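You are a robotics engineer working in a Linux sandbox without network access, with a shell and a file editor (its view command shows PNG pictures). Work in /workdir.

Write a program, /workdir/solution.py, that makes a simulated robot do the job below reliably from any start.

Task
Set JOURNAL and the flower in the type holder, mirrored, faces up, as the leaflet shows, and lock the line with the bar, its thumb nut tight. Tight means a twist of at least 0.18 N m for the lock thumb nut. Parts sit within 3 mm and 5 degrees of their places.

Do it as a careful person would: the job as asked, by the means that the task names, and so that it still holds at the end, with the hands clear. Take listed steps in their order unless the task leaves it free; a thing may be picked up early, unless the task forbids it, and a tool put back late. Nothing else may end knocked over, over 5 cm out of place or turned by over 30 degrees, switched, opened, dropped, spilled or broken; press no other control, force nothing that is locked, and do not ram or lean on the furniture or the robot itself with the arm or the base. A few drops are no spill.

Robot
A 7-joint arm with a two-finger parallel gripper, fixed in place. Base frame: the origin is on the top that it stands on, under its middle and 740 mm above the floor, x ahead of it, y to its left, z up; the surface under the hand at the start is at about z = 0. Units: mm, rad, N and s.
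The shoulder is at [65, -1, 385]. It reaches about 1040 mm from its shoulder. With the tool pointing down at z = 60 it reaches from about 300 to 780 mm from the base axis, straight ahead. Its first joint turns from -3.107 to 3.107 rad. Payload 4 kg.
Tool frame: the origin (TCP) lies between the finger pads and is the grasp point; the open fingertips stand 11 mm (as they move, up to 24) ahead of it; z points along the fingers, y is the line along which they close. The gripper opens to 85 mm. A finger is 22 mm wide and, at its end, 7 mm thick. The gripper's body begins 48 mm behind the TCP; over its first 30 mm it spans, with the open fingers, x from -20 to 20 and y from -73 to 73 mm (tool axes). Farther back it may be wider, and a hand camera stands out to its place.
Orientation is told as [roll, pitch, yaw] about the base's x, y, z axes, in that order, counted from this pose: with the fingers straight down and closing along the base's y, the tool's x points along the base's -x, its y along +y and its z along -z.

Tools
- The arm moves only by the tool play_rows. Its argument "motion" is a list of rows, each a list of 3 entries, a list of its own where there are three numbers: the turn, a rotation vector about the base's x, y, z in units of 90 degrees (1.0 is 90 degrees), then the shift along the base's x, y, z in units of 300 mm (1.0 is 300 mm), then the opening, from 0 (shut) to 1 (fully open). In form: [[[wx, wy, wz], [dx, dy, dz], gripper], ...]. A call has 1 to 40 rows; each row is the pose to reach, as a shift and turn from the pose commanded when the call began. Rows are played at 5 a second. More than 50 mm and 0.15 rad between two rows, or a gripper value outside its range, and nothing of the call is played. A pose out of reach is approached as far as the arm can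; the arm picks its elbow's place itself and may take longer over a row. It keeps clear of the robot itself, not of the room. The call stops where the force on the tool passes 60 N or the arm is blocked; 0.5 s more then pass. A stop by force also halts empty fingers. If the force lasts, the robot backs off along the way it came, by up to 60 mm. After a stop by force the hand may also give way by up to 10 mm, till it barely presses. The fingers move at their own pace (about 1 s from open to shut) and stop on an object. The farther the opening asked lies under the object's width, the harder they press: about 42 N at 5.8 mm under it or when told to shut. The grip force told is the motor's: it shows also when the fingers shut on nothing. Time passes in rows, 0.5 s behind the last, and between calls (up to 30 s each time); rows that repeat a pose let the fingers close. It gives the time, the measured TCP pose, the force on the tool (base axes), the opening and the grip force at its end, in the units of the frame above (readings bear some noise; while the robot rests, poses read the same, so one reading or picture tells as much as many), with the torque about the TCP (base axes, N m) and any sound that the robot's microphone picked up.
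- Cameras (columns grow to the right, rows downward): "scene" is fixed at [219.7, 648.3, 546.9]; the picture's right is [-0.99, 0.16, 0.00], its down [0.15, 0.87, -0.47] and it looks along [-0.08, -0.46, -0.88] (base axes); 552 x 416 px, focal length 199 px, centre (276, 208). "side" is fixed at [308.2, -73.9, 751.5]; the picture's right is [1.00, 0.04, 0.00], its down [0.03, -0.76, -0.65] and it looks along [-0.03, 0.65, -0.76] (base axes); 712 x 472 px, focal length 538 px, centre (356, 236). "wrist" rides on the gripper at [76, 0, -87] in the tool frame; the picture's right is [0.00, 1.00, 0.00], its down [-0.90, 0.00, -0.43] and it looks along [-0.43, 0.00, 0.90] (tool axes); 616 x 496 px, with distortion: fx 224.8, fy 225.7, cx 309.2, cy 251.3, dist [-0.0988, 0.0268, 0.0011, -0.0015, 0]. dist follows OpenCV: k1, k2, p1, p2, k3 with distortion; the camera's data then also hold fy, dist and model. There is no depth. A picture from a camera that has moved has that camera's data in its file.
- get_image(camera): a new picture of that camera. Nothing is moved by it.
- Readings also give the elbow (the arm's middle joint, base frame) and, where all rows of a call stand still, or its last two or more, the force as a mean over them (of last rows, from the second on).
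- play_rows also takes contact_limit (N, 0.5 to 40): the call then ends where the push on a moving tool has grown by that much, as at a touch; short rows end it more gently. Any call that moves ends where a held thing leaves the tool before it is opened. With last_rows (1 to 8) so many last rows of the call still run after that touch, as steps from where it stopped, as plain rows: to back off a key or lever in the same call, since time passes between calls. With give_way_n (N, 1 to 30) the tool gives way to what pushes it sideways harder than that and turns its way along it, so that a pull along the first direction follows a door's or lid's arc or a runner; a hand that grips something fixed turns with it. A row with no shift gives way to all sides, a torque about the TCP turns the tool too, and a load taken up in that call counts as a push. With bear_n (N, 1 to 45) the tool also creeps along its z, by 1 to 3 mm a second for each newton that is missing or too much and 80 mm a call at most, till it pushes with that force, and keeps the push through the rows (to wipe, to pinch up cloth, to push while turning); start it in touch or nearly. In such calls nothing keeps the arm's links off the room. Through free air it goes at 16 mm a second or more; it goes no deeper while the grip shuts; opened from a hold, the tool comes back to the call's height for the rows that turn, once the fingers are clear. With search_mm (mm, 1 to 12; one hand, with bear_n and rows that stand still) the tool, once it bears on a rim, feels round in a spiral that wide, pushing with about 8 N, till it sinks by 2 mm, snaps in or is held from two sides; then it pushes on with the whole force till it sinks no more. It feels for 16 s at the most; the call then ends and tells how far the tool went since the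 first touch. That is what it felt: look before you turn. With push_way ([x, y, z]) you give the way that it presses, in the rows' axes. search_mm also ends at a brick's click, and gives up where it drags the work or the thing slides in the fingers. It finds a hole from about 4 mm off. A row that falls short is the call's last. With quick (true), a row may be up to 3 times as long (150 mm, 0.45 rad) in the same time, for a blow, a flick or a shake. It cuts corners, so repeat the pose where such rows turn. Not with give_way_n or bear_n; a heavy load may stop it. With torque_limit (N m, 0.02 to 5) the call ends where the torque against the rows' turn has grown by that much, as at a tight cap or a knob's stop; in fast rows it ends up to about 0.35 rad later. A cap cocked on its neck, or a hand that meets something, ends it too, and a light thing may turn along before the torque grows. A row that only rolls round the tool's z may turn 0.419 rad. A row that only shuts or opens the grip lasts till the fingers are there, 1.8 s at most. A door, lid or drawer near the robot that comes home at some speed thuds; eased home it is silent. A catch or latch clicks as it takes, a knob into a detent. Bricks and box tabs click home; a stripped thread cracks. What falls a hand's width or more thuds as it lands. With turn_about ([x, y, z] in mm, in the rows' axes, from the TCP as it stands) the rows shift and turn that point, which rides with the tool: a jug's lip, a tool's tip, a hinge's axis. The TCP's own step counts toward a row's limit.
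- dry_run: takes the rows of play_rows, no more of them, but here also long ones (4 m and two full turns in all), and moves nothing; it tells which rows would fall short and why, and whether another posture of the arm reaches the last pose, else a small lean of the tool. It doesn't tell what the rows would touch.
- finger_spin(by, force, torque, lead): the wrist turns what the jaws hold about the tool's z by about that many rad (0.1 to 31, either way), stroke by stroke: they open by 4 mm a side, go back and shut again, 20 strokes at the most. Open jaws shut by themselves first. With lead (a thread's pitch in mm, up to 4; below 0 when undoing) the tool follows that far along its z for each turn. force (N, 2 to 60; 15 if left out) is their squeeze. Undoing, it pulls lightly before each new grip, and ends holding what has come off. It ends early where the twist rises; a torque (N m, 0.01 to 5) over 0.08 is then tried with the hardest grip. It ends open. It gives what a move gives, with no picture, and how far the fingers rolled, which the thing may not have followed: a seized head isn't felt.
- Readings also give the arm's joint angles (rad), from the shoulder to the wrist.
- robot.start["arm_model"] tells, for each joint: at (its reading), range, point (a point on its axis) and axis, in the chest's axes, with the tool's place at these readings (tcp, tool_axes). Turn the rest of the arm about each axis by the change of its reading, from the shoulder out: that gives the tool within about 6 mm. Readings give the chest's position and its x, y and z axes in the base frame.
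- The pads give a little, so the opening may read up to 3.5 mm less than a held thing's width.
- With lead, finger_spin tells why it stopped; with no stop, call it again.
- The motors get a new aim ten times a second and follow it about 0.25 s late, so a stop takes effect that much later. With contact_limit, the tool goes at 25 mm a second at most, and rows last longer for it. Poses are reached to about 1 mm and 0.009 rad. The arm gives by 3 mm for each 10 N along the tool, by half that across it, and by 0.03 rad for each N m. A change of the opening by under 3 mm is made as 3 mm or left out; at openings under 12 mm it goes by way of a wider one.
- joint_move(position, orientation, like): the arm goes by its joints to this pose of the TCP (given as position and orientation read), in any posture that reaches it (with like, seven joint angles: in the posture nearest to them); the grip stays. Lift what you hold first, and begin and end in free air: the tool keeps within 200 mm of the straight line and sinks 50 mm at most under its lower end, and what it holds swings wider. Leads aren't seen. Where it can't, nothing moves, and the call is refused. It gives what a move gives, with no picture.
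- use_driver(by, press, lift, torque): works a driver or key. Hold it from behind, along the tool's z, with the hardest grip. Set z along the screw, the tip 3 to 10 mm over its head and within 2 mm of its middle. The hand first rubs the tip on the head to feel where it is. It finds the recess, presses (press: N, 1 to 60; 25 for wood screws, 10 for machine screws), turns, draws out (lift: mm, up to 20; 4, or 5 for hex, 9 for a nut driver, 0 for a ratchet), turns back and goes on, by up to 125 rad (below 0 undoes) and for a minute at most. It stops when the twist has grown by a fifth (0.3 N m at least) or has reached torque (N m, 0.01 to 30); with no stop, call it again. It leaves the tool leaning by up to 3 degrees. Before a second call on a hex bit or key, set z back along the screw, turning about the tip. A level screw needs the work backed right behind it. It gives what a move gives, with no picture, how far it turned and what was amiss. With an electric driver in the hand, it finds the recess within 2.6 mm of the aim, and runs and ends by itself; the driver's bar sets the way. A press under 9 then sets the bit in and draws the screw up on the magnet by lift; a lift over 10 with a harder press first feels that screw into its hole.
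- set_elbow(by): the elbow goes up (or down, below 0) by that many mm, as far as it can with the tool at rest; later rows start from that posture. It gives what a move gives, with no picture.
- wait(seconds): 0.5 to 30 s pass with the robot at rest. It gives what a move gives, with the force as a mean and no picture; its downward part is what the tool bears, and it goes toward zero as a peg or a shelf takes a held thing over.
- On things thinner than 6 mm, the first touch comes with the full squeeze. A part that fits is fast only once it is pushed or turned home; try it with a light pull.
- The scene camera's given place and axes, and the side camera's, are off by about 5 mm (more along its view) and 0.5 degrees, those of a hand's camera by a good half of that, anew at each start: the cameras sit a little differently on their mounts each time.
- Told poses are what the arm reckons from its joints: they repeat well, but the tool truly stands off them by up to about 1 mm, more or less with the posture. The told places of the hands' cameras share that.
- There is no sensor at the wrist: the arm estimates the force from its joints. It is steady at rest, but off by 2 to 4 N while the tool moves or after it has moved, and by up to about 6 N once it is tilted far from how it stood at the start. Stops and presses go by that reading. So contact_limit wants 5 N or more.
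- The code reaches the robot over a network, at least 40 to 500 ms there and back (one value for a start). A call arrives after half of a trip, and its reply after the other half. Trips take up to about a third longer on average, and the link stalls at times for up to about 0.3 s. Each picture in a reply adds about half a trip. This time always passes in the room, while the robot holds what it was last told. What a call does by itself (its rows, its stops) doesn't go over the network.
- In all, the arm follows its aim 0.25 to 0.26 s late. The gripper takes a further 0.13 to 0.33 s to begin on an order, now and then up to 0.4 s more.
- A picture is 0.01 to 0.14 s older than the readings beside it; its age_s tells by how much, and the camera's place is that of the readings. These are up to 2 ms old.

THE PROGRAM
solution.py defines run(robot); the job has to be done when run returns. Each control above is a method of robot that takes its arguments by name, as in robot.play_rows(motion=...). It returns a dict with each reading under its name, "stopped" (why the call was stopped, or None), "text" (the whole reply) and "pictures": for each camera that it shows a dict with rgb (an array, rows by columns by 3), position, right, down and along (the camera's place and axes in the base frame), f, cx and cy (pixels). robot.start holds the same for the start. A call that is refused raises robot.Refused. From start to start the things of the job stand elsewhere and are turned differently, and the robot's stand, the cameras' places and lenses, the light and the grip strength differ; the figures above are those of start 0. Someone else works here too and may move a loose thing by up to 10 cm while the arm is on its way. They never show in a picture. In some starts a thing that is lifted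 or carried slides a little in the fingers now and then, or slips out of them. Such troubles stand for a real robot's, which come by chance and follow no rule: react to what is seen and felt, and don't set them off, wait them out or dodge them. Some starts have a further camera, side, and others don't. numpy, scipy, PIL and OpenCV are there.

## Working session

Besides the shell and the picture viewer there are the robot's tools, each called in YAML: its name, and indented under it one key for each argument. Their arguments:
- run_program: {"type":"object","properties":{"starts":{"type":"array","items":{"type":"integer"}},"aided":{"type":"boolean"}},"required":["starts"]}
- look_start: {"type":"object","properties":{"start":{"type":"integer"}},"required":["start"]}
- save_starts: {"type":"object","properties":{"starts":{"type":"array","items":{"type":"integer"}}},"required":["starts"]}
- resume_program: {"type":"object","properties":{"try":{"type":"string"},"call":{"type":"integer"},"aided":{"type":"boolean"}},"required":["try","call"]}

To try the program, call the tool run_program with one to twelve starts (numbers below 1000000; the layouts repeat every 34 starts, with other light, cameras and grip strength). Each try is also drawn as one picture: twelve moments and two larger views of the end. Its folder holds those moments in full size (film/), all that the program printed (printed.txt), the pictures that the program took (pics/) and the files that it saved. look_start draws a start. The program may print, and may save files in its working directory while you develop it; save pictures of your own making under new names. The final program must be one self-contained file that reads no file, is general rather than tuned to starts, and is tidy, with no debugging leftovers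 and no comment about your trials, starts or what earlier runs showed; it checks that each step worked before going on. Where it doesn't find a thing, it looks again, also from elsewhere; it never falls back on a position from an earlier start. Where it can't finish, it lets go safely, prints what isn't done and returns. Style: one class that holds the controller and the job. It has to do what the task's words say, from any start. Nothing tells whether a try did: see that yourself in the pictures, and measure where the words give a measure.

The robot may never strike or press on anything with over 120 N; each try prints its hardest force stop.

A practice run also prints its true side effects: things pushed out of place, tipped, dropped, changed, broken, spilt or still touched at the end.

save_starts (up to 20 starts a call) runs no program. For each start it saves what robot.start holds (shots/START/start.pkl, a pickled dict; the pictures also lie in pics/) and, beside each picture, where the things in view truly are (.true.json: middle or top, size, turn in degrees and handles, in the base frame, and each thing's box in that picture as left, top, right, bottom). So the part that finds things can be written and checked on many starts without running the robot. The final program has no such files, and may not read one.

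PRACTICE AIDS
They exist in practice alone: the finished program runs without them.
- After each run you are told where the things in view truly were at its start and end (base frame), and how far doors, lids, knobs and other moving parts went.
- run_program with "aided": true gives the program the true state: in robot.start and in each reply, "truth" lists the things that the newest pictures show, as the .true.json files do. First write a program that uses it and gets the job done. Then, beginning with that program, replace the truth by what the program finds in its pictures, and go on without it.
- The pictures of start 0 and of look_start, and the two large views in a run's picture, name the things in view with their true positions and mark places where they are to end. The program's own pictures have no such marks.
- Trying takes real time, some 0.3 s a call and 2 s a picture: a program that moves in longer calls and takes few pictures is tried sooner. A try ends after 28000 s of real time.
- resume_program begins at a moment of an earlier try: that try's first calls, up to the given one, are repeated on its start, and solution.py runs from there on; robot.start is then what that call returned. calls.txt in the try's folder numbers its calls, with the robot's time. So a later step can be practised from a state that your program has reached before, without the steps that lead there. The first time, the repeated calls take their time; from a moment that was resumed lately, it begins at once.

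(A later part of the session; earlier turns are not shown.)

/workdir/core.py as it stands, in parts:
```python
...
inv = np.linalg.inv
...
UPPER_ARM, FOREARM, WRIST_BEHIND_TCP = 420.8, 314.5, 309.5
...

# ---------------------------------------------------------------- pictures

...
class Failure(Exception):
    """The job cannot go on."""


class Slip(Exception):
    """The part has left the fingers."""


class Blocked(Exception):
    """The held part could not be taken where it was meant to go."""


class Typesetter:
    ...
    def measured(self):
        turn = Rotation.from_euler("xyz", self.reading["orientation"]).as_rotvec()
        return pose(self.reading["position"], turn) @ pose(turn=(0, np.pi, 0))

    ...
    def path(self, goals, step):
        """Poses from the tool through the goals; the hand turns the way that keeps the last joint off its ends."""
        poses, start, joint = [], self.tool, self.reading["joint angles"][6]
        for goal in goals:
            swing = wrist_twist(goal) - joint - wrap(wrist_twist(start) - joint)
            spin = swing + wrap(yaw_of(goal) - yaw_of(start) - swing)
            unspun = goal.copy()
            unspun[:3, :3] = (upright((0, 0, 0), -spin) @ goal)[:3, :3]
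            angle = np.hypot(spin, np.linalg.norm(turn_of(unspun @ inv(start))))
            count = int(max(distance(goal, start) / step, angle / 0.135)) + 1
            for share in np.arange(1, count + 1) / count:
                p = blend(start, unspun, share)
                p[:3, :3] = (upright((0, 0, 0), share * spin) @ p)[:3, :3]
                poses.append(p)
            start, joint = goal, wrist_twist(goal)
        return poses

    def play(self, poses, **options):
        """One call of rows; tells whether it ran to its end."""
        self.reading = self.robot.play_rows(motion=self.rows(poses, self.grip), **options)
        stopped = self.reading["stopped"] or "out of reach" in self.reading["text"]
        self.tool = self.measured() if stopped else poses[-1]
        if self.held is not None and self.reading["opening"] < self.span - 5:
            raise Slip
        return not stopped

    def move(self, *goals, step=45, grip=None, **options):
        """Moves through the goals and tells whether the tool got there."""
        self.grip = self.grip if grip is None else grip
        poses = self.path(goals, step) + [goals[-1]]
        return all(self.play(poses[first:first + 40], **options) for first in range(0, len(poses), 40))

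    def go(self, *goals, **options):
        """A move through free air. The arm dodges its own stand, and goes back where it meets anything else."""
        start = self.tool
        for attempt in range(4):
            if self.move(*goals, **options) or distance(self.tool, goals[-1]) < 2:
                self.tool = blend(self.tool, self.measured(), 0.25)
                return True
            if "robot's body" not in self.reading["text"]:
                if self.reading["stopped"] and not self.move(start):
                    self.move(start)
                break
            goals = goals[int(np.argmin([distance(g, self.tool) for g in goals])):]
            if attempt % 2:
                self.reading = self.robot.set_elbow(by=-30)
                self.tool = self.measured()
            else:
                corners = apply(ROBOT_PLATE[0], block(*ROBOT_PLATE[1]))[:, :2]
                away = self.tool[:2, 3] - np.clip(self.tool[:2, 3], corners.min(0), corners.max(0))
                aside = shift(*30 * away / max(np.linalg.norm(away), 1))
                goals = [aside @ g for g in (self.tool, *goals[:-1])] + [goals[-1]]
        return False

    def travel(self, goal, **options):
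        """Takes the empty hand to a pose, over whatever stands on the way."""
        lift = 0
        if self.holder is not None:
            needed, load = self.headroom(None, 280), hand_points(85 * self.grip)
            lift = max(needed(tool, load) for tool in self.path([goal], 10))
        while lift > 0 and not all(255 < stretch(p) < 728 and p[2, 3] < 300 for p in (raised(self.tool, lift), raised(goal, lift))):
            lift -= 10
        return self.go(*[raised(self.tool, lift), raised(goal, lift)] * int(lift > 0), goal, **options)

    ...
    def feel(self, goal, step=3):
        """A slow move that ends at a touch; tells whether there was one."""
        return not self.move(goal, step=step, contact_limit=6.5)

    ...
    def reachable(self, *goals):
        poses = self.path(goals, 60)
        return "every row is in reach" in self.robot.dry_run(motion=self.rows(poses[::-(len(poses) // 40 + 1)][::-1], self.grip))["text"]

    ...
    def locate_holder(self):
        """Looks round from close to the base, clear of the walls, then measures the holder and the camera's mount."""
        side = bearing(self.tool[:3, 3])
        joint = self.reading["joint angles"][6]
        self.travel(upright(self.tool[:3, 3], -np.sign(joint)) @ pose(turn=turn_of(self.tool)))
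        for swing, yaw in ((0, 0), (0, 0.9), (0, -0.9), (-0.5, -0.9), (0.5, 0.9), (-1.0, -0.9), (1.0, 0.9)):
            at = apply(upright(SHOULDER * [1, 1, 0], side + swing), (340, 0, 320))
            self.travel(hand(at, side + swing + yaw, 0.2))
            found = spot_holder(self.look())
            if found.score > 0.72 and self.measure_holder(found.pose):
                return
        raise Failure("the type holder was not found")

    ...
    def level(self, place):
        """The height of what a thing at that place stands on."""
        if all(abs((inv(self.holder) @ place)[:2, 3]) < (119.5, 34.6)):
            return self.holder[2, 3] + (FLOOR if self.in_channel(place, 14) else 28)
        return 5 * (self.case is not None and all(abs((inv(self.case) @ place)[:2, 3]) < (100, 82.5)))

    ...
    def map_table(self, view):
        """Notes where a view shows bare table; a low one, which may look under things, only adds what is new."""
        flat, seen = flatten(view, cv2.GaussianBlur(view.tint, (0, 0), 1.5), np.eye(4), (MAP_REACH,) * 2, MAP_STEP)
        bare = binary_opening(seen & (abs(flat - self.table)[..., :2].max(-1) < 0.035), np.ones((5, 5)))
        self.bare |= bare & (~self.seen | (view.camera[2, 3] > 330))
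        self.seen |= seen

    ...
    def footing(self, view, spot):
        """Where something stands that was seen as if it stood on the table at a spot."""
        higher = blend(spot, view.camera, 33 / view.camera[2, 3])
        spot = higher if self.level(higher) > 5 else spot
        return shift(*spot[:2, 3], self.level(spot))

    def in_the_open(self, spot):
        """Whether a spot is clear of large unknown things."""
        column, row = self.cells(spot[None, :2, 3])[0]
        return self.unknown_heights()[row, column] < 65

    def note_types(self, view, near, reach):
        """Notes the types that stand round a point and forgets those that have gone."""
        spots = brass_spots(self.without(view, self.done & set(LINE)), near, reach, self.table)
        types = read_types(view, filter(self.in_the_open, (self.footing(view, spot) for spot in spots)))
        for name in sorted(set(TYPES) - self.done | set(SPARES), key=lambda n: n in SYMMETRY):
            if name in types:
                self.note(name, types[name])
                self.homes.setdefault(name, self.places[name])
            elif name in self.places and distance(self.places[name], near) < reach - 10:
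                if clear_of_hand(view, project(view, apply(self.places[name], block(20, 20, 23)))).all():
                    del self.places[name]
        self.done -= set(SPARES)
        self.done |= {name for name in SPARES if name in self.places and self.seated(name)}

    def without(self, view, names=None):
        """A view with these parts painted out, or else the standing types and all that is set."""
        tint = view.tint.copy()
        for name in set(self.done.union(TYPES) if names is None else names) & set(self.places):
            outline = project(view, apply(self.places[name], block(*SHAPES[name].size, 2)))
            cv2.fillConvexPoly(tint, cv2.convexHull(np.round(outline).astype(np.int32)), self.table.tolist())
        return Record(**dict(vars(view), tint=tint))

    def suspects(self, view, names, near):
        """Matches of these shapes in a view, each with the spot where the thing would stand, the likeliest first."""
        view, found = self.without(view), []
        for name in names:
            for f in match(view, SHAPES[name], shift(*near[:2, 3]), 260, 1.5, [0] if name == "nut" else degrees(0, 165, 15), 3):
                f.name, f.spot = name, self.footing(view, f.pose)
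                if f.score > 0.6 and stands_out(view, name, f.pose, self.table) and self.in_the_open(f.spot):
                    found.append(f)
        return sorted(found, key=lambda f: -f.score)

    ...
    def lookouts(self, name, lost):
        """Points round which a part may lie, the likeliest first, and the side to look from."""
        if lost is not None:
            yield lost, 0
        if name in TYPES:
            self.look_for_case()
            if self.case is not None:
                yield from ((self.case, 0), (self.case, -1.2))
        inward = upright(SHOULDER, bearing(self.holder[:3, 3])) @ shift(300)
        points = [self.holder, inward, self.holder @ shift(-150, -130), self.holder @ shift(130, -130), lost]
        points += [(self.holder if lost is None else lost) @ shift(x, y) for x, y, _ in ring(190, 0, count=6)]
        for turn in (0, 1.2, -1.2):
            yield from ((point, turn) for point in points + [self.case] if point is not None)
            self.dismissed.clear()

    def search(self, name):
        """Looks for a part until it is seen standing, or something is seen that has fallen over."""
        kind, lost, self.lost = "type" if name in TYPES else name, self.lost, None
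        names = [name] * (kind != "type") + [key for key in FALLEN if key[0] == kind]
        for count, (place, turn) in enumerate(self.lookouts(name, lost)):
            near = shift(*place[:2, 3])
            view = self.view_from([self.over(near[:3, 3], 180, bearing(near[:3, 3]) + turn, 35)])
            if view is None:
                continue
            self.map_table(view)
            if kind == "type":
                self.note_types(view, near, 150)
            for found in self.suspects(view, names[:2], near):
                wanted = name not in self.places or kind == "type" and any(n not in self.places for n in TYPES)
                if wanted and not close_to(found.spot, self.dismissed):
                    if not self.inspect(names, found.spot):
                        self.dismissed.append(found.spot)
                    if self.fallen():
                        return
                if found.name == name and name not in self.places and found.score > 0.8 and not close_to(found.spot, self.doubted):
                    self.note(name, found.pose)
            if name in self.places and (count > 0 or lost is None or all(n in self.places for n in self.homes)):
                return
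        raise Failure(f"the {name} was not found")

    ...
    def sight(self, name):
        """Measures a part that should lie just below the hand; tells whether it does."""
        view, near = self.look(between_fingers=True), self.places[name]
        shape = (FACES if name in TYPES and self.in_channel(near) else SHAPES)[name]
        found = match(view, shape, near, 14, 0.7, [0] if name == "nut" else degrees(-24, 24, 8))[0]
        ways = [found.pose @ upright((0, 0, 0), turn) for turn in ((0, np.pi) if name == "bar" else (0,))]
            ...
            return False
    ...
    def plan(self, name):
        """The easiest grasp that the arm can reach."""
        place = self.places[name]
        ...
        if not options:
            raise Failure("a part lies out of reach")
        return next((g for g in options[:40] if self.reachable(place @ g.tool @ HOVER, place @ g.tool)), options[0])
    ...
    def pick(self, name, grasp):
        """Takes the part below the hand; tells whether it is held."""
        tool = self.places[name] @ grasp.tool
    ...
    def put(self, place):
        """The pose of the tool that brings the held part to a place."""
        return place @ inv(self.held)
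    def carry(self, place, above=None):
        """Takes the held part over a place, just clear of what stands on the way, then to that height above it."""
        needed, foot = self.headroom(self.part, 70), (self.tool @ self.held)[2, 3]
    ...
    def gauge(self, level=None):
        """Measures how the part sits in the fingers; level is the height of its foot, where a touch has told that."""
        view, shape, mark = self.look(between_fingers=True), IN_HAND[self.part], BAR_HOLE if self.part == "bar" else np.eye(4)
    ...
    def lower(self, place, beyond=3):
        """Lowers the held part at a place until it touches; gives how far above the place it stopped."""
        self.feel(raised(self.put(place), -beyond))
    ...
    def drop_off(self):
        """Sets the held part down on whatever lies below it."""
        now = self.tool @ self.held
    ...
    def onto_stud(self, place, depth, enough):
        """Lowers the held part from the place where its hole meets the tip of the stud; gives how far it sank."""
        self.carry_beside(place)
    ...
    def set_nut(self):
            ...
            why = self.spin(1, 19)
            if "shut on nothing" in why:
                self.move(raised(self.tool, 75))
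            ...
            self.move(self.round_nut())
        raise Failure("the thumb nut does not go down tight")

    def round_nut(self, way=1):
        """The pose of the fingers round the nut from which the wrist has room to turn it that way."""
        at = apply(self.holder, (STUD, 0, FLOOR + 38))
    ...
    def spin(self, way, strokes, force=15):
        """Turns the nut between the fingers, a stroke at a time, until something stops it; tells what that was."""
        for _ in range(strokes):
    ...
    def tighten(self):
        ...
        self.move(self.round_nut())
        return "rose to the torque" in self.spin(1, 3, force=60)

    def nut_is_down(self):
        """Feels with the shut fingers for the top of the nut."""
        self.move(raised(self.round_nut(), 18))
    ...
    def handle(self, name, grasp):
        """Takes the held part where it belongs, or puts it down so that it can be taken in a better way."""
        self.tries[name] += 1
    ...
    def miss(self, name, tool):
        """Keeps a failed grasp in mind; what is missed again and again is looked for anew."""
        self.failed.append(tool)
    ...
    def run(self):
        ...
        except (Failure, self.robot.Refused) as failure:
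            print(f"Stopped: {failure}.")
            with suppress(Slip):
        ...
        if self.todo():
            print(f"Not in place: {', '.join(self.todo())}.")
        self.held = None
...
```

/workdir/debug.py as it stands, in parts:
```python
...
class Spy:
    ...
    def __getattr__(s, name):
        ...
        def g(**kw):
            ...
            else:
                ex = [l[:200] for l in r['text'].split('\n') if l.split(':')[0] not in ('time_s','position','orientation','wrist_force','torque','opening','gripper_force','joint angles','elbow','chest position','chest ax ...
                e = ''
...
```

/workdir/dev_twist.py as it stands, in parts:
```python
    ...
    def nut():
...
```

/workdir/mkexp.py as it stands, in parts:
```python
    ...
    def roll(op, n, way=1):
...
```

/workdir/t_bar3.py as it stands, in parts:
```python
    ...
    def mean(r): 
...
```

```bash
cd /workdir && cat > part1.py <<'EOF'
"""Sets JOURNAL and the flower in the type holder and locks the line with the bar and its thumb nut.

All looking is done with the wrist camera, by matching models of the things against its pictures. The parts are
handled one at a time: found, measured from close up, taken, measured again in the fingers and seated by touch.
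A part that has been moved or has slipped is searched for, stood up again if it has fallen over, and taken anew.
Units are mm, rad and N; poses are 4 x 4 matrices in the base frame unless another frame is named.
"""
from collections import Counter
from contextlib import suppress
from itertools import product
from types import SimpleNamespace as Record

import cv2
import numpy as np
from numpy.linalg import inv, norm
from scipy.ndimage import binary_opening, distance_transform_edt, map_coordinates, maximum_filter
from scipy.optimize import least_squares
from scipy.spatial.transform import Rotation

# ---------------------------------------------------------------- poses


def wrap(angle):
    return (angle + np.pi) % (2 * np.pi) - np.pi


def degrees(first, last, step):
    """The angles from first to last, which are given in degrees."""
    return np.radians(np.arange(first, last + step / 2, step))


def pose(at=(0, 0, 0), turn=(0, 0, 0)):
    result = np.eye(4)
    result[:3, :3], result[:3, 3] = Rotation.from_rotvec(turn).as_matrix(), at
    return result


def shift(x=0.0, y=0.0, z=0.0):
    return pose((x, y, z))


def upright(at, yaw):
    return pose(at, (0, 0, yaw))


def spun(yaw):
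    return upright((0, 0, 0), yaw)


def raised(frame, by):
    return shift(z=by) @ frame


def hand(at, yaw, lean=0.0):
    """The tool, fingers down, its camera on the side yaw, the fingers leaning toward that side."""
    return upright(at, yaw) @ pose(turn=(0, -lean, 0)) @ pose(turn=(np.pi, 0, 0))


def apply(frame, points):
    return np.asarray(points, float) @ frame[:3, :3].T + frame[:3, 3]


def turn_of(frame):
    return Rotation.from_matrix(frame[:3, :3]).as_rotvec()


def yaw_of(frame):
    return np.arctan2(frame[1, 0], frame[0, 0])


def distance(a, b):
    return norm((a - b)[:3, 3])


def close_to(frame, others, within=20):
    return any(norm((frame - other)[:2, 3]) < within for other in others)


def blend(a, b, share):
    """The pose that share of the way from a to b."""
    result = pose(turn=share * turn_of(b @ inv(a))) @ a
    result[:3, 3] = a[:3, 3] + share * (b - a)[:3, 3]
    return result


def box(x, y, z):
    """The points with all combinations of these coordinates."""
    return np.array(list(product(x, y, z)), float)


def block(length, width, height, margin=0):
    """The corners of a block that stands on the origin."""
    x, y = length / 2 + margin, width / 2 + margin
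    return box((-x, x), (-y, y), (0, height))


def ring(radius, z, x=0.0, y=0.0, count=24):
    t = np.arange(count) * 2 * np.pi / count
    return np.c_[x + radius * np.cos(t), y + radius * np.sin(t), np.full(count, z)]


# ---------------------------------------------------------------- the arm and its hand

SHOULDER = np.array([60.0, 0.0, 385.0])
UPPER_ARM, FOREARM = 420.8, 314.5
WRIST = (0, 0, -309.5)  # in the tool's frame
ROBOT_PLATE = (shift(12.5, 45, 82), (220, 366, 26))  # it overhangs the table: so far above and below its middle
FULL_OPENING = 85
HOVER = shift(-25, 0, -75)  # from a grasp to where the camera sees the part between the fingers
CLEARANCE = 10
MAP_REACH, MAP_STEP = 1000, 5  # the map of the table


def bearing(point):
    return np.arctan2(point[1] - SHOULDER[1], point[0] - SHOULDER[0])


def stretch(tool):
    """The distance from the shoulder to the wrist."""
    return norm(apply(tool, WRIST) - SHOULDER)


def wrist_twist(tool):
    """About the angle of the last joint with the elbow up."""
    return wrap(yaw_of(tool) - bearing(apply(tool, WRIST)))


def wrist_bend(tool):
    """About the angle between the forearm and the tool with the elbow up."""
    wrist, far = apply(tool, WRIST), stretch(tool)
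    at_wrist = np.arccos(np.clip((far ** 2 + FOREARM ** 2 - UPPER_ARM ** 2) / (2 * far * FOREARM), -1, 1))
    rise, side = np.arcsin((wrist - SHOULDER)[2] / far) - at_wrist, bearing(wrist)
    return np.arccos(tool[:3, 2] @ (np.cos(rise) * np.cos(side), np.cos(rise) * np.sin(side), np.sin(rise)))


def strain(tool):
    """A cost that grows toward the ends of the arm's reach, with room to lift, and of the last joints' ranges."""
    twist, bend, far = abs(wrist_twist(tool)), wrist_bend(tool), stretch(tool)
    near = min(far, stretch(raised(tool, 80)))
    beyond = twist > 2.75 or near < 250 or far > 730
    return 0.04 * twist ** 2 + 0.05 * max(0, far - 712, 280 - near) + 3 * max(0, bend - 1.6) + 10 * beyond


def over(point, height, yaw=None, ahead=76):
    """A pose at that height with the point in front of the fingers, leaning as far as the arm's reach needs."""
    yaw = bearing(point) if yaw is None else yaw
    for lean in sorted(np.arange(-0.7, 0.71, 0.05), key=abs):
        tool = hand(point, yaw, lean) @ shift(-ahead, 0, -height)
        if 275 < stretch(tool) < 715:
            return tool
    return hand(point, yaw) @ shift(-ahead, 0, -height)


def near_base(side):
    """A place for the tool, high and close to the base, where the arm is clear of the room."""
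    return apply(upright(SHOULDER * [1, 1, 0], side), (340, 0, 320))


def tip_reach(opening):
    """How far the fingertips stand ahead of the tool's origin."""
    return np.interp(opening, (0, 25, 35, 60, 85), (24, 23.6, 22.8, 18.6, 11))


def hand_points(opening):
    """Points all over the outside of the hand, in the tool's frame."""
    y, tip, across = opening / 2, tip_reach(opening), np.linspace(-11, 11, 5)
    finger = np.vstack([box(across, (y, y + 4, y + 7), (tip,)),
                        box(across, (y, y + 13), tip - np.array([9, 18, 27])),
                        box((-15, 0, 15), (y + 20,), (tip - 35,)),
                        box((-18, 0, 18), (min(y + 32, 70), min(y + 43, 73)), (tip - 50, tip - 75))])
    camera = box((-55, -20, 40, 70, 100), (-40, 0, 40), (-82, -125))
    wrist = [ring(50, z, count=8) for z in (-190, -260, -340)]
    return np.vstack([finger, finger * [1, -1, 1], camera, *wrist])


def cells(points):
    """The columns and rows of points in the map of the table."""
    return np.round((np.clip(points[:, :2], -MAP_REACH, MAP_REACH) + MAP_REACH) / MAP_STEP).astype(np.int32)


def height_map(boxes, margin):
    """A map of the tops of boxes, each given by the frame of its foot and its size."""
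    heights = np.zeros((2 * MAP_REACH // MAP_STEP + 1,) * 2, np.float32)
    for frame, size in sorted(boxes, key=lambda b: b[0][2, 3] + b[1][2]):
        outline = cv2.convexHull(cells(apply(frame, block(*size, margin))))
        cv2.fillConvexPoly(heights, outline, float(frame[2, 3] + size[2]))
    return heights


# ---------------------------------------------------------------- the things, in their own frames

# Pictures are compared in tints: log red/green, log green/blue and a little log brightness, against the background's.
TINT = np.array([[1, -1, 0], [0, 1, -1], [0, 0.15, 0]], np.float32).T
WOOD, STEEL, LABEL, NAVY = (0.22, 0.08, -0.17), (-0.06, -0.15, -0.07), (0.02, 0, -0.02), (-0.22, -0.42, -0.17)
BEECH, BRASS, FACE, GOLD = (0.14, 0.1, -0.04), (0.25, 0.48, -0.11), (-0.11, -0.18, -0.11), (-0.05, 0.33, 0.08)

# A shape is drawn as convex blobs, each with a tint. It is compared with pictures in the plane at its level, within
# half of its origin, with weights for the three parts of the tint.


def arc(radius, x, y, first, last):
    return [(x + radius * np.cos(t), y + radius * np.sin(t)) for t in np.radians(np.linspace(first, last, 13))]


def drum(radius, first, last):
    """A slice, between two values of x, of the nut as it stands on its rim."""
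    return apply(pose((0, 0, 12.25), (0, np.pi / 2, 0)), np.vstack([ring(radius, first), ring(radius, last)]))


def type_shape(width, *lines, dots=()):
    """A standing type with these lines and dots on its face."""
    body = block(width, 17, 23)
    strokes = [(a, b) for line in lines for a, b in zip(line, line[1:])]
    gold = [np.vstack([ring(1.4, 23, *a, 8), ring(1.4, 23, *b, 8)]) for a, b in strokes]
    gold += [ring(radius, 23, x, y) for radius, x, y in dots]
    blobs = [(body, BRASS), (body[1::2], FACE)] + [(points, GOLD) for points in gold]
    return Record(size=(width, 17, 23), half=(width / 2 + 1, 9.5), level=23, weights=(0.5, 0.5, 6), blobs=blobs)


def fallen_shape(size, colour, weights, on_side=False):
    """A part that has fallen over; a type on its side has its face toward +x."""
    return Record(size=size, half=(size[0] / 2 + 14, size[1] / 2 + 7), level=size[2], weights=weights,
                  on_side=on_side, blobs=[(block(*size), colour)])


def face(shape, weights):
    """The face of a type without its surroundings."""
    return Record(half=(shape.size[0] / 2 - 0.3, 8.2), level=shape.level, weights=weights, blobs=shape.blobs)


def hole(radius, level):
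    return Record(half=(radius + 4.4, radius + 3.6), level=level, weights=(0, 0, 1),
                  blobs=[(ring(radius, level), (0, 0, -0.2))])


# The holder's x runs from the stud to the closed end; the label lies on its -y side.
HOLDER = Record(half=(128, 44), level=28, weights=(1, 1, 1), blobs=[
    (box((-119.5, 119.5), (-34.6, 34.6), (0, 28)), WOOD),
    (box((26, 100.3), (-31.2, -18.9), (28,)), LABEL),
    (box((-94.2, -30.3), (-15, 15), (28, 43)), STEEL),
    (box((-30.3, 103.2), (-15, 15), (28, 50)), STEEL)])
CASE = Record(half=(112, 95), level=11, weights=(1, 0, 0), blobs=[(block(200, 165, 11), BEECH)])
SHAPES = {
    "J": type_shape(11.1, [(-2.55, 5.6)] + arc(3, 0.45, -2.6, 180, 360)),
    "O": type_shape(16.4, arc(5.7, 0, 0, 0, 180), arc(5.7, 0, 0, 180, 360)),
    "U": type_shape(15, [(-5, 5.7)] + arc(5, 0, -0.9, 180, 360) + [(5, 5.7)]),
    "R": type_shape(14, [(4.3, -5.7), (4.3, 5.5)] + arc(3, -1.3, 2.5, 90, 270) + [(4.3, -0.5)],
                    [(-0.5, -0.5), (-4.3, -6)]),
    "N": type_shape(15.7, [(-5.3, 5.7), (-5.3, -5.7), (5.3, 5.7), (5.3, -5.7)]),
    "A": type_shape(17.3, [(-6.3, -5.9), (0, 5.5), (6.3, -5.9)], [(-4.4, -2.6), (4.4, -2.6)]),
    "L": type_shape(12, [(2.6, 5.7), (2.6, -5.7), (-4.1, -5.7)]),
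    "flower": type_shape(19, dots=[(1.75, 0, 0)] + [(2.25, x, y) for x, y, _ in ring(4.9, 0, count=6)]),
    "D": type_shape(14, [(4.4, -5.7), (4.4, 5.7)] + arc(5.7, 0.7, 0, 90, 270) + [(4.4, -5.7)]),
    "E": type_shape(13, [(-3.7, 5.7), (3.7, 5.7), (3.7, -5.7), (-3.7, -5.7)], [(-2.5, 0), (3.7, 0)]),
    "T": type_shape(13, [(-4.6, 5.7), (4.6, 5.7)], [(0, 5.7), (0, -5.7)]),
    "bar": Record(size=(59.5, 16.6, 9), half=(37, 15), level=9, weights=(1, 1, 0.5),
                  blobs=[(block(59.5, 16.6, 9), NAVY), (ring(3.3, 9, -10), (-0.05, -0.15, -0.25))]),
    "nut": Record(size=(24.5, 24.5, 12), half=(19, 19), level=12, weights=(1, 1, 0.4),
                  blobs=[(ring(12.25, 12), (-0.04, -0.14, -0.03)), (ring(3.1, 12), (-0.01, -0.05, -0.22))]),
}
LINE = ["J", "O", "U", "R", "N", "A", "L", "flower"]
SPARES = ["D", "E", "T"]
TYPES = LINE + SPARES
SYMMETRY = {"O": np.pi / 2, "N": np.pi, "flower": np.pi}

# Fallen things go by their kind and size; which letter a fallen type bears is seen once it stands again.
ASKEW = ("type", (17, 17, 23))
BAR_ON_EDGE = ("bar", (9, 59.5, 16.6))
NUT_ON_RIM = ("nut", (12, 24.5, 24.5))
NUT_OVERTURNED = ("overturned nut", (24.5, 24.5, 12))
FALLEN = {("type", size): fallen_shape(size, BRASS, (0, 1, 0.7), on_side=size[2] < 23)
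          for width in (15, 11, 13, 17, 19) for size in ((21, 17, width), (21, width, 17), (width, 17, 23))}
FALLEN[BAR_ON_EDGE] = fallen_shape(BAR_ON_EDGE[1], NAVY, (1, 1, 0.5))
FALLEN[NUT_ON_RIM] = fallen_shape(NUT_ON_RIM[1], STEEL, (1, 1, 0.4))
FALLEN[NUT_ON_RIM].blobs = [(drum(9.75, -6, -3), STEEL), (drum(12.25, -3, 6), STEEL)]  # its underside toward -x
FALLEN[NUT_OVERTURNED] = fallen_shape(NUT_OVERTURNED[1], STEEL, (1, 1, 0.4), on_side=True)
SHAPES.update(FALLEN)

# How parts look between the fingers, and in the channel, where their outlines are lost.
IN_HAND = {name: face(SHAPES[name], (0, 1, 1.5)) for name in LINE}
IN_HAND.update(bar=hole(3.3, 9), nut=hole(3.1, 12))
FACES = {name: face(SHAPES[name], (0.5, 0.5, 6)) for name in TYPES}

# Where things belong, in the holder's frame.
FLOOR, STUD, STUD_TOP = 40, -70.2, 60
SEATS = {name: shift(x, 0, FLOOR) for name, x in zip(LINE, (87.1, 73.3, 57.4, 42.8, 27.7, 10.9, -3.9, -19.5))}
SEATS.update(bar=shift(STUD + 9.9, 0, FLOOR), nut=shift(STUD, 0, FLOOR + 9))
BAR_HOLE = shift(-10)
PITCH = 1.25
TIGHT = 0.19  # N m

# The holder and the case as obstacles: x, y and size.
HOLDER_BOXES = [(0, 0, (239, 69.2, 28)), (36.5, 0, (133.6, 30, 50)), (-62.2, 0, (64, 30, 43)),
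                (STUD, 0, (6, 6, STUD_TOP))]
CASE_BOXES = [(0, 0, (200, 165, 5)), (97, 0, (6, 165, 11)), (-97, 0, (6, 165, 11)),
              (0, 79.5, (200, 6, 11)), (0, -79.5, (200, 6, 11))]

# ---------------------------------------------------------------- grasps, in the frame of the part


def grasp_at(tool, cost, span, fits, rough=False, tipped=np.eye(4)):
    """A way to take a part across that span. If it fits, the part can go straight to its seat, or be tipped up."""
    opening = span + (22 if rough else 16)
    return Record(tool=tool, cost=cost, span=span, opening=opening, fits=fits, rough=rough, tipped=tipped)


def overhang(name, tool):
    """How far the fingers stand out beyond the side of a type that is to meet its neighbour."""
    return apply(tool, box((-11, 11), (0,), (12, 24)))[:, 0].max() - SHAPES[name].size[0] / 2


def plain_grasps(name):
    """Ways to take a part by two opposite sides."""
    length, width, tall = SHAPES[name].size
    height = 12.5 if name in TYPES else 4 if name == "bar" else max(3, tall - 17)
    for turn in degrees(0, 345, 15) if name == "nut" else degrees(0, 270, 90):
        lengthwise = name != "nut" and abs(np.sin(turn)) > 0.5
        span = length if lengthwise else width
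        for lean in 0.05 * np.arange(-14, 15):
            tool, slight = hand((0, 0, 0), 0, lean), abs(lean) < 0.16
            tips = apply(tool, box((-11, 11), (0,), (tip_reach(span),)))
            low = tips[tips[:, 2].argmin()]
            x = -tips[:, 0].mean() if slight else -low[0] - 4 * np.sign(lean)
            tool = spun(turn) @ shift(x, 0, height - low[2]) @ tool
            if name == "bar" and not lengthwise:
                tool = BAR_HOLE @ tool
            if slight and not lengthwise and name in LINE[1:]:
                tool = shift(-overhang(name, tool) - 1) @ tool
            fits = not lengthwise and {"bar": slight, "nut": lean == 0}.get(name, name not in FALLEN)
            yield grasp_at(tool, 2 * abs(lean), span, fits)


def rough_grasps(name):
    """Ways to get any hold of a part that lies against something, so as to put it down in the open."""
    length, width, tall = SHAPES[name].size
    for turn, side, height in product(degrees(0, 345, 15), (0, 7, -7), (3, 11.5)):
        span = length * abs(np.sin(turn)) + width * abs(np.cos(turn))
        if height < tall - 1 and span < 30:
            tool = hand((0, 0, height), turn) @ shift(side, 0, -tip_reach(span))
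            cost = 1.2 + 0.05 * abs(side) + 0.5 * abs(np.sin(2 * turn)) + 2 / (tall - height)
            yield grasp_at(tool, cost, span, fits=False, rough=True)


def righting_grasps(name):
    """Ways to take a fallen part and tip it over its -x edge, with the fingertips off the table before and after."""
    length, width, tall = FALLEN[name].size
    if name == NUT_OVERTURNED:
        angle, ways = np.pi / 2, [(np.pi, 1.05, spin) for spin in degrees(0, 330, 30)]
    elif FALLEN[name].on_side:
        angle, ways = np.pi / 2, [(np.pi, 0.92, 0), (0, -0.65, 0)]
    else:
        angle, ways = 0.92, [(0, 0, 0), (np.pi, 0.46, 0)]
    tipped = pose((-length / 2, 0, 0), (0, -angle, 0)) @ shift(length / 2)
    for turn, lean, spin in ways:
        z = 2.5 + 11 * np.sin(abs(lean)) if lean else tall / 2 - 4
        x = (2.5 + 11 * np.sin(angle - abs(lean)) - z * np.cos(angle)) / np.sin(angle) - length / 2
        tool = spun(spin) @ hand((x, 0, z), turn, lean) @ shift(z=-tip_reach(width))
        yield grasp_at(tool, 0, width, fits=True, tipped=tipped @ spun(-spin))


def grasps(name):
    return [*plain_grasps(name), *rough_grasps(name), *(righting_grasps(name) if name in FALLEN else ())]


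# ---------------------------------------------------------------- pictures


def project(view, points, camera=None):
    """The pixels at which a view shows points."""
    q = apply(inv(view.camera if camera is None else camera), points)
    depth = np.maximum(q[..., 2], 0.42 * norm(q, axis=-1))
    x, y = q[..., 0] / depth, q[..., 1] / depth
    k1, k2, p1, p2, k3 = view.dist
    r = x * x + y * y
    gain = 1 + r * (k1 + r * (k2 + r * k3))
    bent = [x * gain + 2 * p1 * x * y + p2 * (r + 2 * x * x), y * gain + p1 * (r + 2 * y * y) + 2 * p2 * x * y]
    return np.stack(bent, -1) * view.focal + view.centre


def clear_of_hand(view, pixels):
    """Which pixels lie in the part of the picture that the hand leaves free."""
    u, v = pixels[..., 0], pixels[..., 1]
    return (u > 2) & (u < 613) & (v > 3) & (v < view.last_row + 0.4 * np.maximum(abs(u - 309) - 90, 0))


def flatten(view, image, plane, half, step):
    """Resamples an image onto the x-y plane of a frame; also tells which cells the camera sees."""
    x, y = np.meshgrid(*(np.arange(-round(h / step), round(h / step) + 1) * step for h in half))
    pixels = project(view, apply(plane, np.stack([x, y, 0 * x], -1))).astype(np.float32)
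    flat = cv2.remap(image, pixels, None, cv2.INTER_CUBIC, borderMode=cv2.BORDER_REPLICATE)
    return flat, clear_of_hand(view, pixels)


def render(shape, eye, step):
    """How a shape, seen from the point eye, should look in the plane at its level."""
    size = np.round(np.array(shape.half) / step).astype(int)
    pattern = np.zeros((3 * (2 * size[1] + 1), 3 * (2 * size[0] + 1), 3), np.float32)
    for points, colour in shape.blobs:
        flat = eye[:2] + (points[:, :2] - eye[:2]) * ((shape.level - eye[2]) / (points[:, 2:] - eye[2]))
        corners = np.round(16 * (3 * (flat / step + size) + 1)).astype(np.int32)
        cv2.fillConvexPoly(pattern, cv2.convexHull(corners), colour, shift=4)
    return cv2.GaussianBlur(pattern, (0, 0), 2.5)[1::3, 1::3] * np.float32(shape.weights)


def softened(view, shape, near, step):
    """A view's tints, weighted for a shape and blurred for sampling with that step."""
    pixel = distance(view.camera, near) / view.focal[0]
    return cv2.GaussianBlur(view.tint, (0, 0), max(0.3, 0.4 * step / pixel)) * np.float32(shape.weights)


def best_of(matches):
    return max(matches, key=lambda found: found.score)


def match(view, shape, near, reach, step, turns, count=1):
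    """The best poses of a shape within reach of the pose near, turned about its z by one of the turns."""
    image, found = softened(view, shape, near, step), []
    for turn in turns:
        frame = near @ spun(turn)
        pattern = render(shape, (inv(frame) @ view.camera)[:3, 3], step)
        flat, seen = flatten(view, image, frame @ shift(z=shape.level), np.array(shape.half) + reach, step)
        score = cv2.matchTemplate(flat, pattern, cv2.TM_CCOEFF_NORMED)
        h, w = pattern.shape[0] // 2, pattern.shape[1] // 2
        score[cv2.blur(seen.astype(np.float32), pattern.shape[1::-1])[h:-h, w:-w] < 0.9] = -1
        for _ in range(count):
            row, column = np.unravel_index(score.argmax(), score.shape)
            offset = shift((column - score.shape[1] // 2) * step, (row - score.shape[0] // 2) * step)
            found.append(Record(score=score[row, column], pose=frame @ offset))
            cv2.circle(score, (int(column), int(row)), min(h, w) * 2, -1, -1)
    best = []
    for f in sorted(found, key=lambda f: -f.score):
        if len(best) < count and all(distance(f.pose, b.pose) > 2 * min(shape.half) for b in best):
            best.append(f)
    return best


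def refine(views, shape, near, freedom, step=0.5):
    """Polishes a match; freedom tells by how much it may shift and turn about the middle of its top."""
    freedom = np.array(freedom, float)
    free, top = freedom > 0, near @ shift(z=shape.level)
    images = [softened(view, shape, near, step) for view in views]

    def unit(image):
        image = (image - image.mean((0, 1))).ravel().astype(float)
        return image / (norm(image) + 1e-9)

    def plane(x):
        change = np.zeros(6)
        change[free] = x * freedom[free]
        return top @ pose(change[:3], change[3:])

    def residuals(x):
        return np.concatenate([unit(flatten(view, image, plane(x), shape.half, step)[0]) - pattern
                               for view, image, pattern in zip(views, images, patterns)] + [0.02 * x])

    def slopes(x):
        return np.array([residuals(x + e) - residuals(x - e) for e in 0.03 * np.eye(len(x))]).T / 0.06

    x = np.zeros(free.sum())
    for _ in range(2):
        eyes = [(inv(plane(x)) @ view.camera)[:3, 3] + (0, 0, shape.level) for view in views]
        patterns = [unit(render(shape, eye, step)) for eye in eyes]
        fit = least_squares(residuals, x, slopes, max_nfev=12, xtol=1e-3, ftol=1e-4)
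        x = fit.x
    return Record(score=1 - fit.cost / len(views), pose=plane(x) @ shift(z=-shape.level))


def spot_holder(view):
    """The likeliest pose of the holder in a view from high up."""
    rough = match(view, HOLDER, shift(*view.camera[:2, 3]), 500, 7, degrees(0, 175, 7.5), 3)
    turns = np.r_[degrees(-8, 8, 2), degrees(172, 188, 2)]
    found = [match(view, HOLDER, f.pose, 40, 2.5, turns)[0] for f in rough]
    return max(found, key=lambda f: f.score * (250 < norm(f.pose[:2, 3]) < 800))


def brass_spots(view, near, reach, table):
    """Places on the table, round the point near, above which brass shows."""
    flat, seen = flatten(view, view.tint[..., 1], shift(*near[:2, 3], 22), (reach, reach), 2)
    brass = cv2.GaussianBlur(flat, (0, 0), 2) - table[1]
    peaks = np.argwhere((brass == maximum_filter(brass, 9)) & (brass > 0.2) & seen)
    return [shift(*(near[:2, 3] + 2 * peak[::-1] - reach)) for peak in peaks]


def read_types(view, spots):
    """The poses, by name, of the types that stand at these spots."""
    found = []
    for spot in spots:
        guesses = [(name, match(view, SHAPES[name], spot, 15, 0.9, degrees(0, 345, 15))[0]) for name in TYPES]
        for name, guess in sorted(guesses, key=lambda g: -g[1].score)[:3]:
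            whole = refine([view], SHAPES[name], guess.pose, (3, 3, 0, 0, 0, 0.3), 0.8)
            letter = refine([view], FACES[name], whole.pose, (1, 1, 0, 0, 0, 0.1), 0.8)
            found.append(((whole.score + letter.score) / 2, name, whole.pose))
    types = {}
    for score, name, place in sorted(found, key=lambda f: -f[0]):
        if score > 0.7 and name not in types and all(distance(place, other) > 10 for other in types.values()):
            types[name] = place
    return types


def face_to_front(views, shape, place, table, like):
    """The pose of a type on its side with its less brassy end toward +x; in doubt, turned like another pose."""
    length, width, tall = shape.size

    def brassiness(way):
        end = way @ pose((length / 2, 0, tall / 2), (0, np.pi / 2, 0))
        view = max(views, key=lambda v: (inv(end) @ v.camera)[2, 3])
        if (inv(end) @ view.camera)[2, 3] < 60:
            return 0.5
        tints = flatten(view, view.tint, end, (tall / 2 - 2, width / 2 - 2), 0.5)[0] - table
        return np.percentile(tints @ (1, 0.5, 0), 35)

    return min((place, place @ spun(np.pi)), key=lambda way: brassiness(way) - 0.02 * way[:3, 0] @ like[:3, 0])


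def stands_out(view, name, place, table):
    """Whether the middle of a part at that place differs from the table as it should; the nut mirrors the room."""
    top = flatten(view, view.tint[..., 1], place @ shift(z=SHAPES[name].level), (5, 5), 1)[0]
    return (np.median(top) - table[1]) / SHAPES[name].blobs[0][1][1] > (0.2 if "nut" in name else 0.55)


def holder_edges():
    """Points, outward normals and signs of the change in brightness on the holder's outline, label and screws."""
    points, normals, signs = [], [], []
    outline, label = (-119.55, 119.55, -34.6, 34.6, 27.5, 1), (26, 100.3, -31.2, -18.9, 28.1, -1)
    for x0, x1, y0, y1, z, sign in (outline, label):
        corners = np.array([[x0, y0, z], [x1, y0, z], [x1, y1, z], [x0, y1, z]])
        for a, b in zip(corners, np.roll(corners, -1, 0)):
            length = norm(b - a)
            count = int(1.3 * np.sqrt(length))
            points.append(a + np.outer(np.linspace(3, length - 3, count), (b - a) / length))
            normals.append(np.tile(np.cross(b - a, (0, 0, 1)) / length, (count, 1)))
            signs += [sign] * count
    for x, y, z in box((-107.05, 107.05), (-25, 25), (29.2,)):
        points.append(ring(3.76, z, x, y, 12))
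        normals.append(ring(1, 0, count=12))
        signs += [0] * 12
    return np.vstack(points), np.vstack(normals), np.array(signs)


def find_edges(view, camera, points, normals, signs, reach):
    """For each point the strongest edge within reach pixels along its normal: pixel, direction, whether found."""
    pixels = project(view, points, camera)
    along = project(view, points + 0.1 * np.cross(normals, (0, 0, 1)), camera) - pixels
    across = along[:, ::-1] * [1, -1] / norm(along, axis=1, keepdims=True)
    across *= np.sign(((project(view, points + normals, camera) - pixels) * across).sum(1, keepdims=True))
    steps = np.arange(-reach - 0.5, reach + 0.51, 0.25)
    u, v = np.moveaxis(pixels[:, None] + steps[:, None] * across[:, None], -1, 0)
    image = cv2.GaussianBlur(view.rgb.astype(np.float32), (0, 0), 0.5)
    profile = np.stack([map_coordinates(image[..., k], [v, u], order=3) for k in range(3)], -1)
    change, steps = profile[:, 4:] - profile[:, :-4], steps[2:-2]
    slope = norm(change, axis=-1) * (change[..., 1] * signs[:, None] >= 0)
    peaks = slope[:, 1:-1] * (slope[:, 1:-1] >= slope[:, :-2]) * (slope[:, 1:-1] > slope[:, 2:])
    best = (peaks * np.exp(-(steps[1:-1] / reach) ** 2)).argmax(1)
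    a, b, c = (slope[np.arange(len(points)), best + k] for k in range(3))
    offset = steps[best + 1] + 0.125 * (a - c) / np.minimum(a - 2 * b + c, -1e-6)
    return pixels + offset[:, None] * across, across, clear_of_hand(view, pixels) & (peaks.max(1) > 12)


def fit_holder(views, holder):
    """Fits the holder's pose and the error of the camera's mount to edges; also gives the share that agree."""
    points, normals, signs = holder_edges()
    spread = np.r_[20, 20, 0.5, 0.1, [5] * 3, [0.008] * 3, ([0.4] * 3 + [0.001] * 3) * len(views)]

    def unpack(x):
        x = x * spread
        mount = pose(x[4:7], x[7:10])
        cameras = [v.told @ mount @ pose(e[:3], e[3:]) for v, e in zip(views, x[10:].reshape(-1, 6))]
        return holder @ upright(x[:3], x[3]), mount, cameras

    def misses(x):
        frame, _, cameras = unpack(x)
        return np.concatenate([((project(v, apply(frame, points[ok]), camera) - pixels[ok]) * across[ok]).sum(1)
                               for v, camera, (pixels, across, ok) in zip(views, cameras, edges)])

    def residuals(x):
        r = misses(x) / (0.15 * reach)
        return np.r_[np.sign(r) * np.sqrt(2 * np.log1p(r * r / 2)), x]

    x = np.zeros(len(spread))
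    for reach in (18, 9, 4, 2.5, 1.5):
        frame, _, cameras = unpack(x)
        edges = [find_edges(v, camera, apply(frame, points), normals @ frame[:3, :3].T, signs, reach)
                 for v, camera in zip(views, cameras)]
        for _, _, ok in edges:
            ok &= (signs > 0) | (reach < 5)
        x = least_squares(residuals, x, max_nfev=10).x
    frame, mount, _ = unpack(x)
    return frame, mount, (abs(misses(x)) < 0.6).sum() / (len(views) * len(points))


EOF
cat > part2.py <<'EOF'
# ---------------------------------------------------------------- the controller and the job


class Failure(Exception):
    """The job cannot go on."""


class Slip(Exception):
    """The part has left the fingers."""


class Blocked(Exception):
    """The held part could not be taken where it was meant to go."""


class Typesetter:
    """Moves the arm, keeps track of what lies where, and does the job."""

    def __init__(self, robot):
        self.robot = robot
        self.reading = robot.start
        self.tool = self.measured()  # the pose last commanded
        self.grip = 1.0
        self.part = None  # the part last taken
        self.span = 0  # its width between the fingers
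        self.held = None  # its pose in the tool's frame while it is held
        self.mount = np.eye(4)  # the camera's told pose in the tool's frame, as a mean over the pictures
        self.mount_error = np.eye(4)
        self.pictures = 0
        self.holder = self.case = None
        self.work_yaw = 0.0  # the way along the holder that suits the wrist
        self.table = np.zeros(3)  # its tint
        self.seen = height_map([], 0) > 0  # a map of what has been in view
        self.bare = self.seen.copy()  # a map of where that was bare table
        self.places = {}  # where each part was last seen
        self.homes = {}  # where each type was first seen
        self.done = set()  # the parts that are in their seats
        self.line_checked = True
        self.lost = None  # near where something has to be looked for
        self.laid = np.eye(4)  # how a fallen part was last put down
        self.toppled = False  # whether a type has been stood up again: an O may then stand crosswise
        self.dismissed = []  # places where a closer look found nothing to take
        self.doubted = []  # places where a close look did not show the part that was expected
        self.failed = []  # poses of the tool at which a grasp has failed
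        self.handled = Counter()  # how often each part has been taken

    # ------------------------------------------------------------ moving and looking

    def measured(self):
        turn = Rotation.from_euler("xyz", self.reading["orientation"]).as_rotvec()
        return pose(self.reading["position"], turn) @ pose(turn=(0, np.pi, 0))

    def rows(self, poses):
        return [[list(turn_of(p @ inv(self.tool)) / (np.pi / 2)), list((p - self.tool)[:3, 3] / 300), self.grip]
                for p in poses]

    def path(self, goals, step):
        """Poses from the tool through the goals; the hand turns the way that keeps the last joint off its ends."""
        poses, start, joint = [], self.tool, self.reading["joint angles"][6]
        for goal in goals:
            swing = wrist_twist(goal) - joint - wrap(wrist_twist(start) - joint)
            spin = swing + wrap(yaw_of(goal) - yaw_of(start) - swing)
            unspun = goal.copy()
            unspun[:3, :3] = (spun(-spin) @ goal)[:3, :3]
            angle = np.hypot(spin, norm(turn_of(unspun @ inv(start))))
            count = int(max(distance(goal, start) / step, angle / 0.135)) + 1
            for share in np.arange(1, count + 1) / count:
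                p = blend(start, unspun, share)
                p[:3, :3] = (spun(share * spin) @ p)[:3, :3]
                poses.append(p)
            start, joint = goal, wrist_twist(goal)
        return poses

    def play(self, poses, **options):
        """One call of rows; tells whether it ran to its end."""
        self.reading = self.robot.play_rows(motion=self.rows(poses), **options)
        stopped = self.reading["stopped"] or "out of reach" in self.reading["text"]
        self.tool = self.measured() if stopped else poses[-1]
        if self.held is not None and self.reading["opening"] < self.span - 5:
            raise Slip
        return not stopped

    def move(self, *goals, step=45, grip=None, **options):
        """Moves through the goals and tells whether the tool got there."""
        self.grip = self.grip if grip is None else grip
        poses = self.path(goals, step) + [goals[-1]]
        return all(self.play(poses[first:first + 40], **options) for first in range(0, len(poses), 40))

    def feel(self, goal, step=3):
        """A slow move that ends at a touch; tells whether there was one."""
        return not self.move(goal, step=step, contact_limit=6.5)

    def set_grip(self, opening):
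        self.move(self.tool, grip=min(opening / FULL_OPENING, 1))

    def go(self, *goals, **options):
        """A move through free air. The arm steers round its own stand, and goes back where it meets anything else."""
        start = self.tool
        for attempt in range(4):
            if self.move(*goals, **options) or distance(self.tool, goals[-1]) < 2:
                self.tool = blend(self.tool, self.measured(), 0.25)
                return True
            if "robot's body" not in self.reading["text"]:
                if self.reading["stopped"] and not self.move(start):
                    self.move(start)
                break
            goals = goals[int(np.argmin([distance(goal, self.tool) for goal in goals])):]
            if attempt % 2:
                self.reading = self.robot.set_elbow(by=-30)
                self.tool = self.measured()
            else:
                corners = apply(ROBOT_PLATE[0], block(*ROBOT_PLATE[1]))[:, :2]
                away = self.tool[:2, 3] - np.clip(self.tool[:2, 3], corners.min(0), corners.max(0))
                aside = shift(*30 * away / max(norm(away), 1))
                goals = [aside @ goal for goal in (self.tool, *goals[:-1])] + [goals[-1]]
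        return False

    def travel(self, goal, **options):
        """Takes the empty hand to a pose, over whatever stands on the way."""
        lift = 0
        if self.holder is not None:
            needed, load = self.headroom(None, 280), hand_points(FULL_OPENING * self.grip)
            lift = max(needed(tool, load) for tool in self.path([goal], 10))
        while lift > 0:
            high = [raised(self.tool, lift), raised(goal, lift)]
            if all(255 < stretch(tool) < 728 and tool[2, 3] < 300 for tool in high):
                return self.go(*high, goal, **options)
            lift -= 10
        return self.go(goal, **options)

    def unwind(self, beyond=1.2):
        """Takes the arm back to its usual posture, elbow up, if it has been twisted that far out of it."""
        def twisted():
            joints = self.reading["joint angles"]
            return max(abs(wrap(joints[6] - wrist_twist(self.tool))), abs(joints[2]), abs(joints[4]) - 0.4) > beyond

        side = bearing(self.holder[:3, 3])
        if twisted():
            self.travel(hand(near_base(side), side + wrist_twist(self.tool)))
        if twisted() and self.tool[2, 3] > 300:
            with suppress(self.robot.Refused):
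                self.reading = self.robot.joint_move(
                    position=list(near_base(side)), orientation=[0, 0, wrap(side + np.pi)],
                    like=[side, 0, 0, 2, 0, 1, 0])
                self.tool = self.measured()

    def reachable(self, *goals):
        poses = self.path(goals, 60)
        thinned = poses[::-(len(poses) // 40 + 1)][::-1]
        return "every row is in reach" in self.robot.dry_run(motion=self.rows(thinned))["text"]

    def look(self, between_fingers=False):
        """A view: a picture of the wrist camera with its tints, lens and pose."""
        picture = self.robot.get_image(camera="wrist")["pictures"]["wrist"]
        axes = Rotation.from_matrix(np.array([picture[key] for key in ("right", "down", "along")]).T)
        told = pose(picture["position"], axes.as_rotvec())
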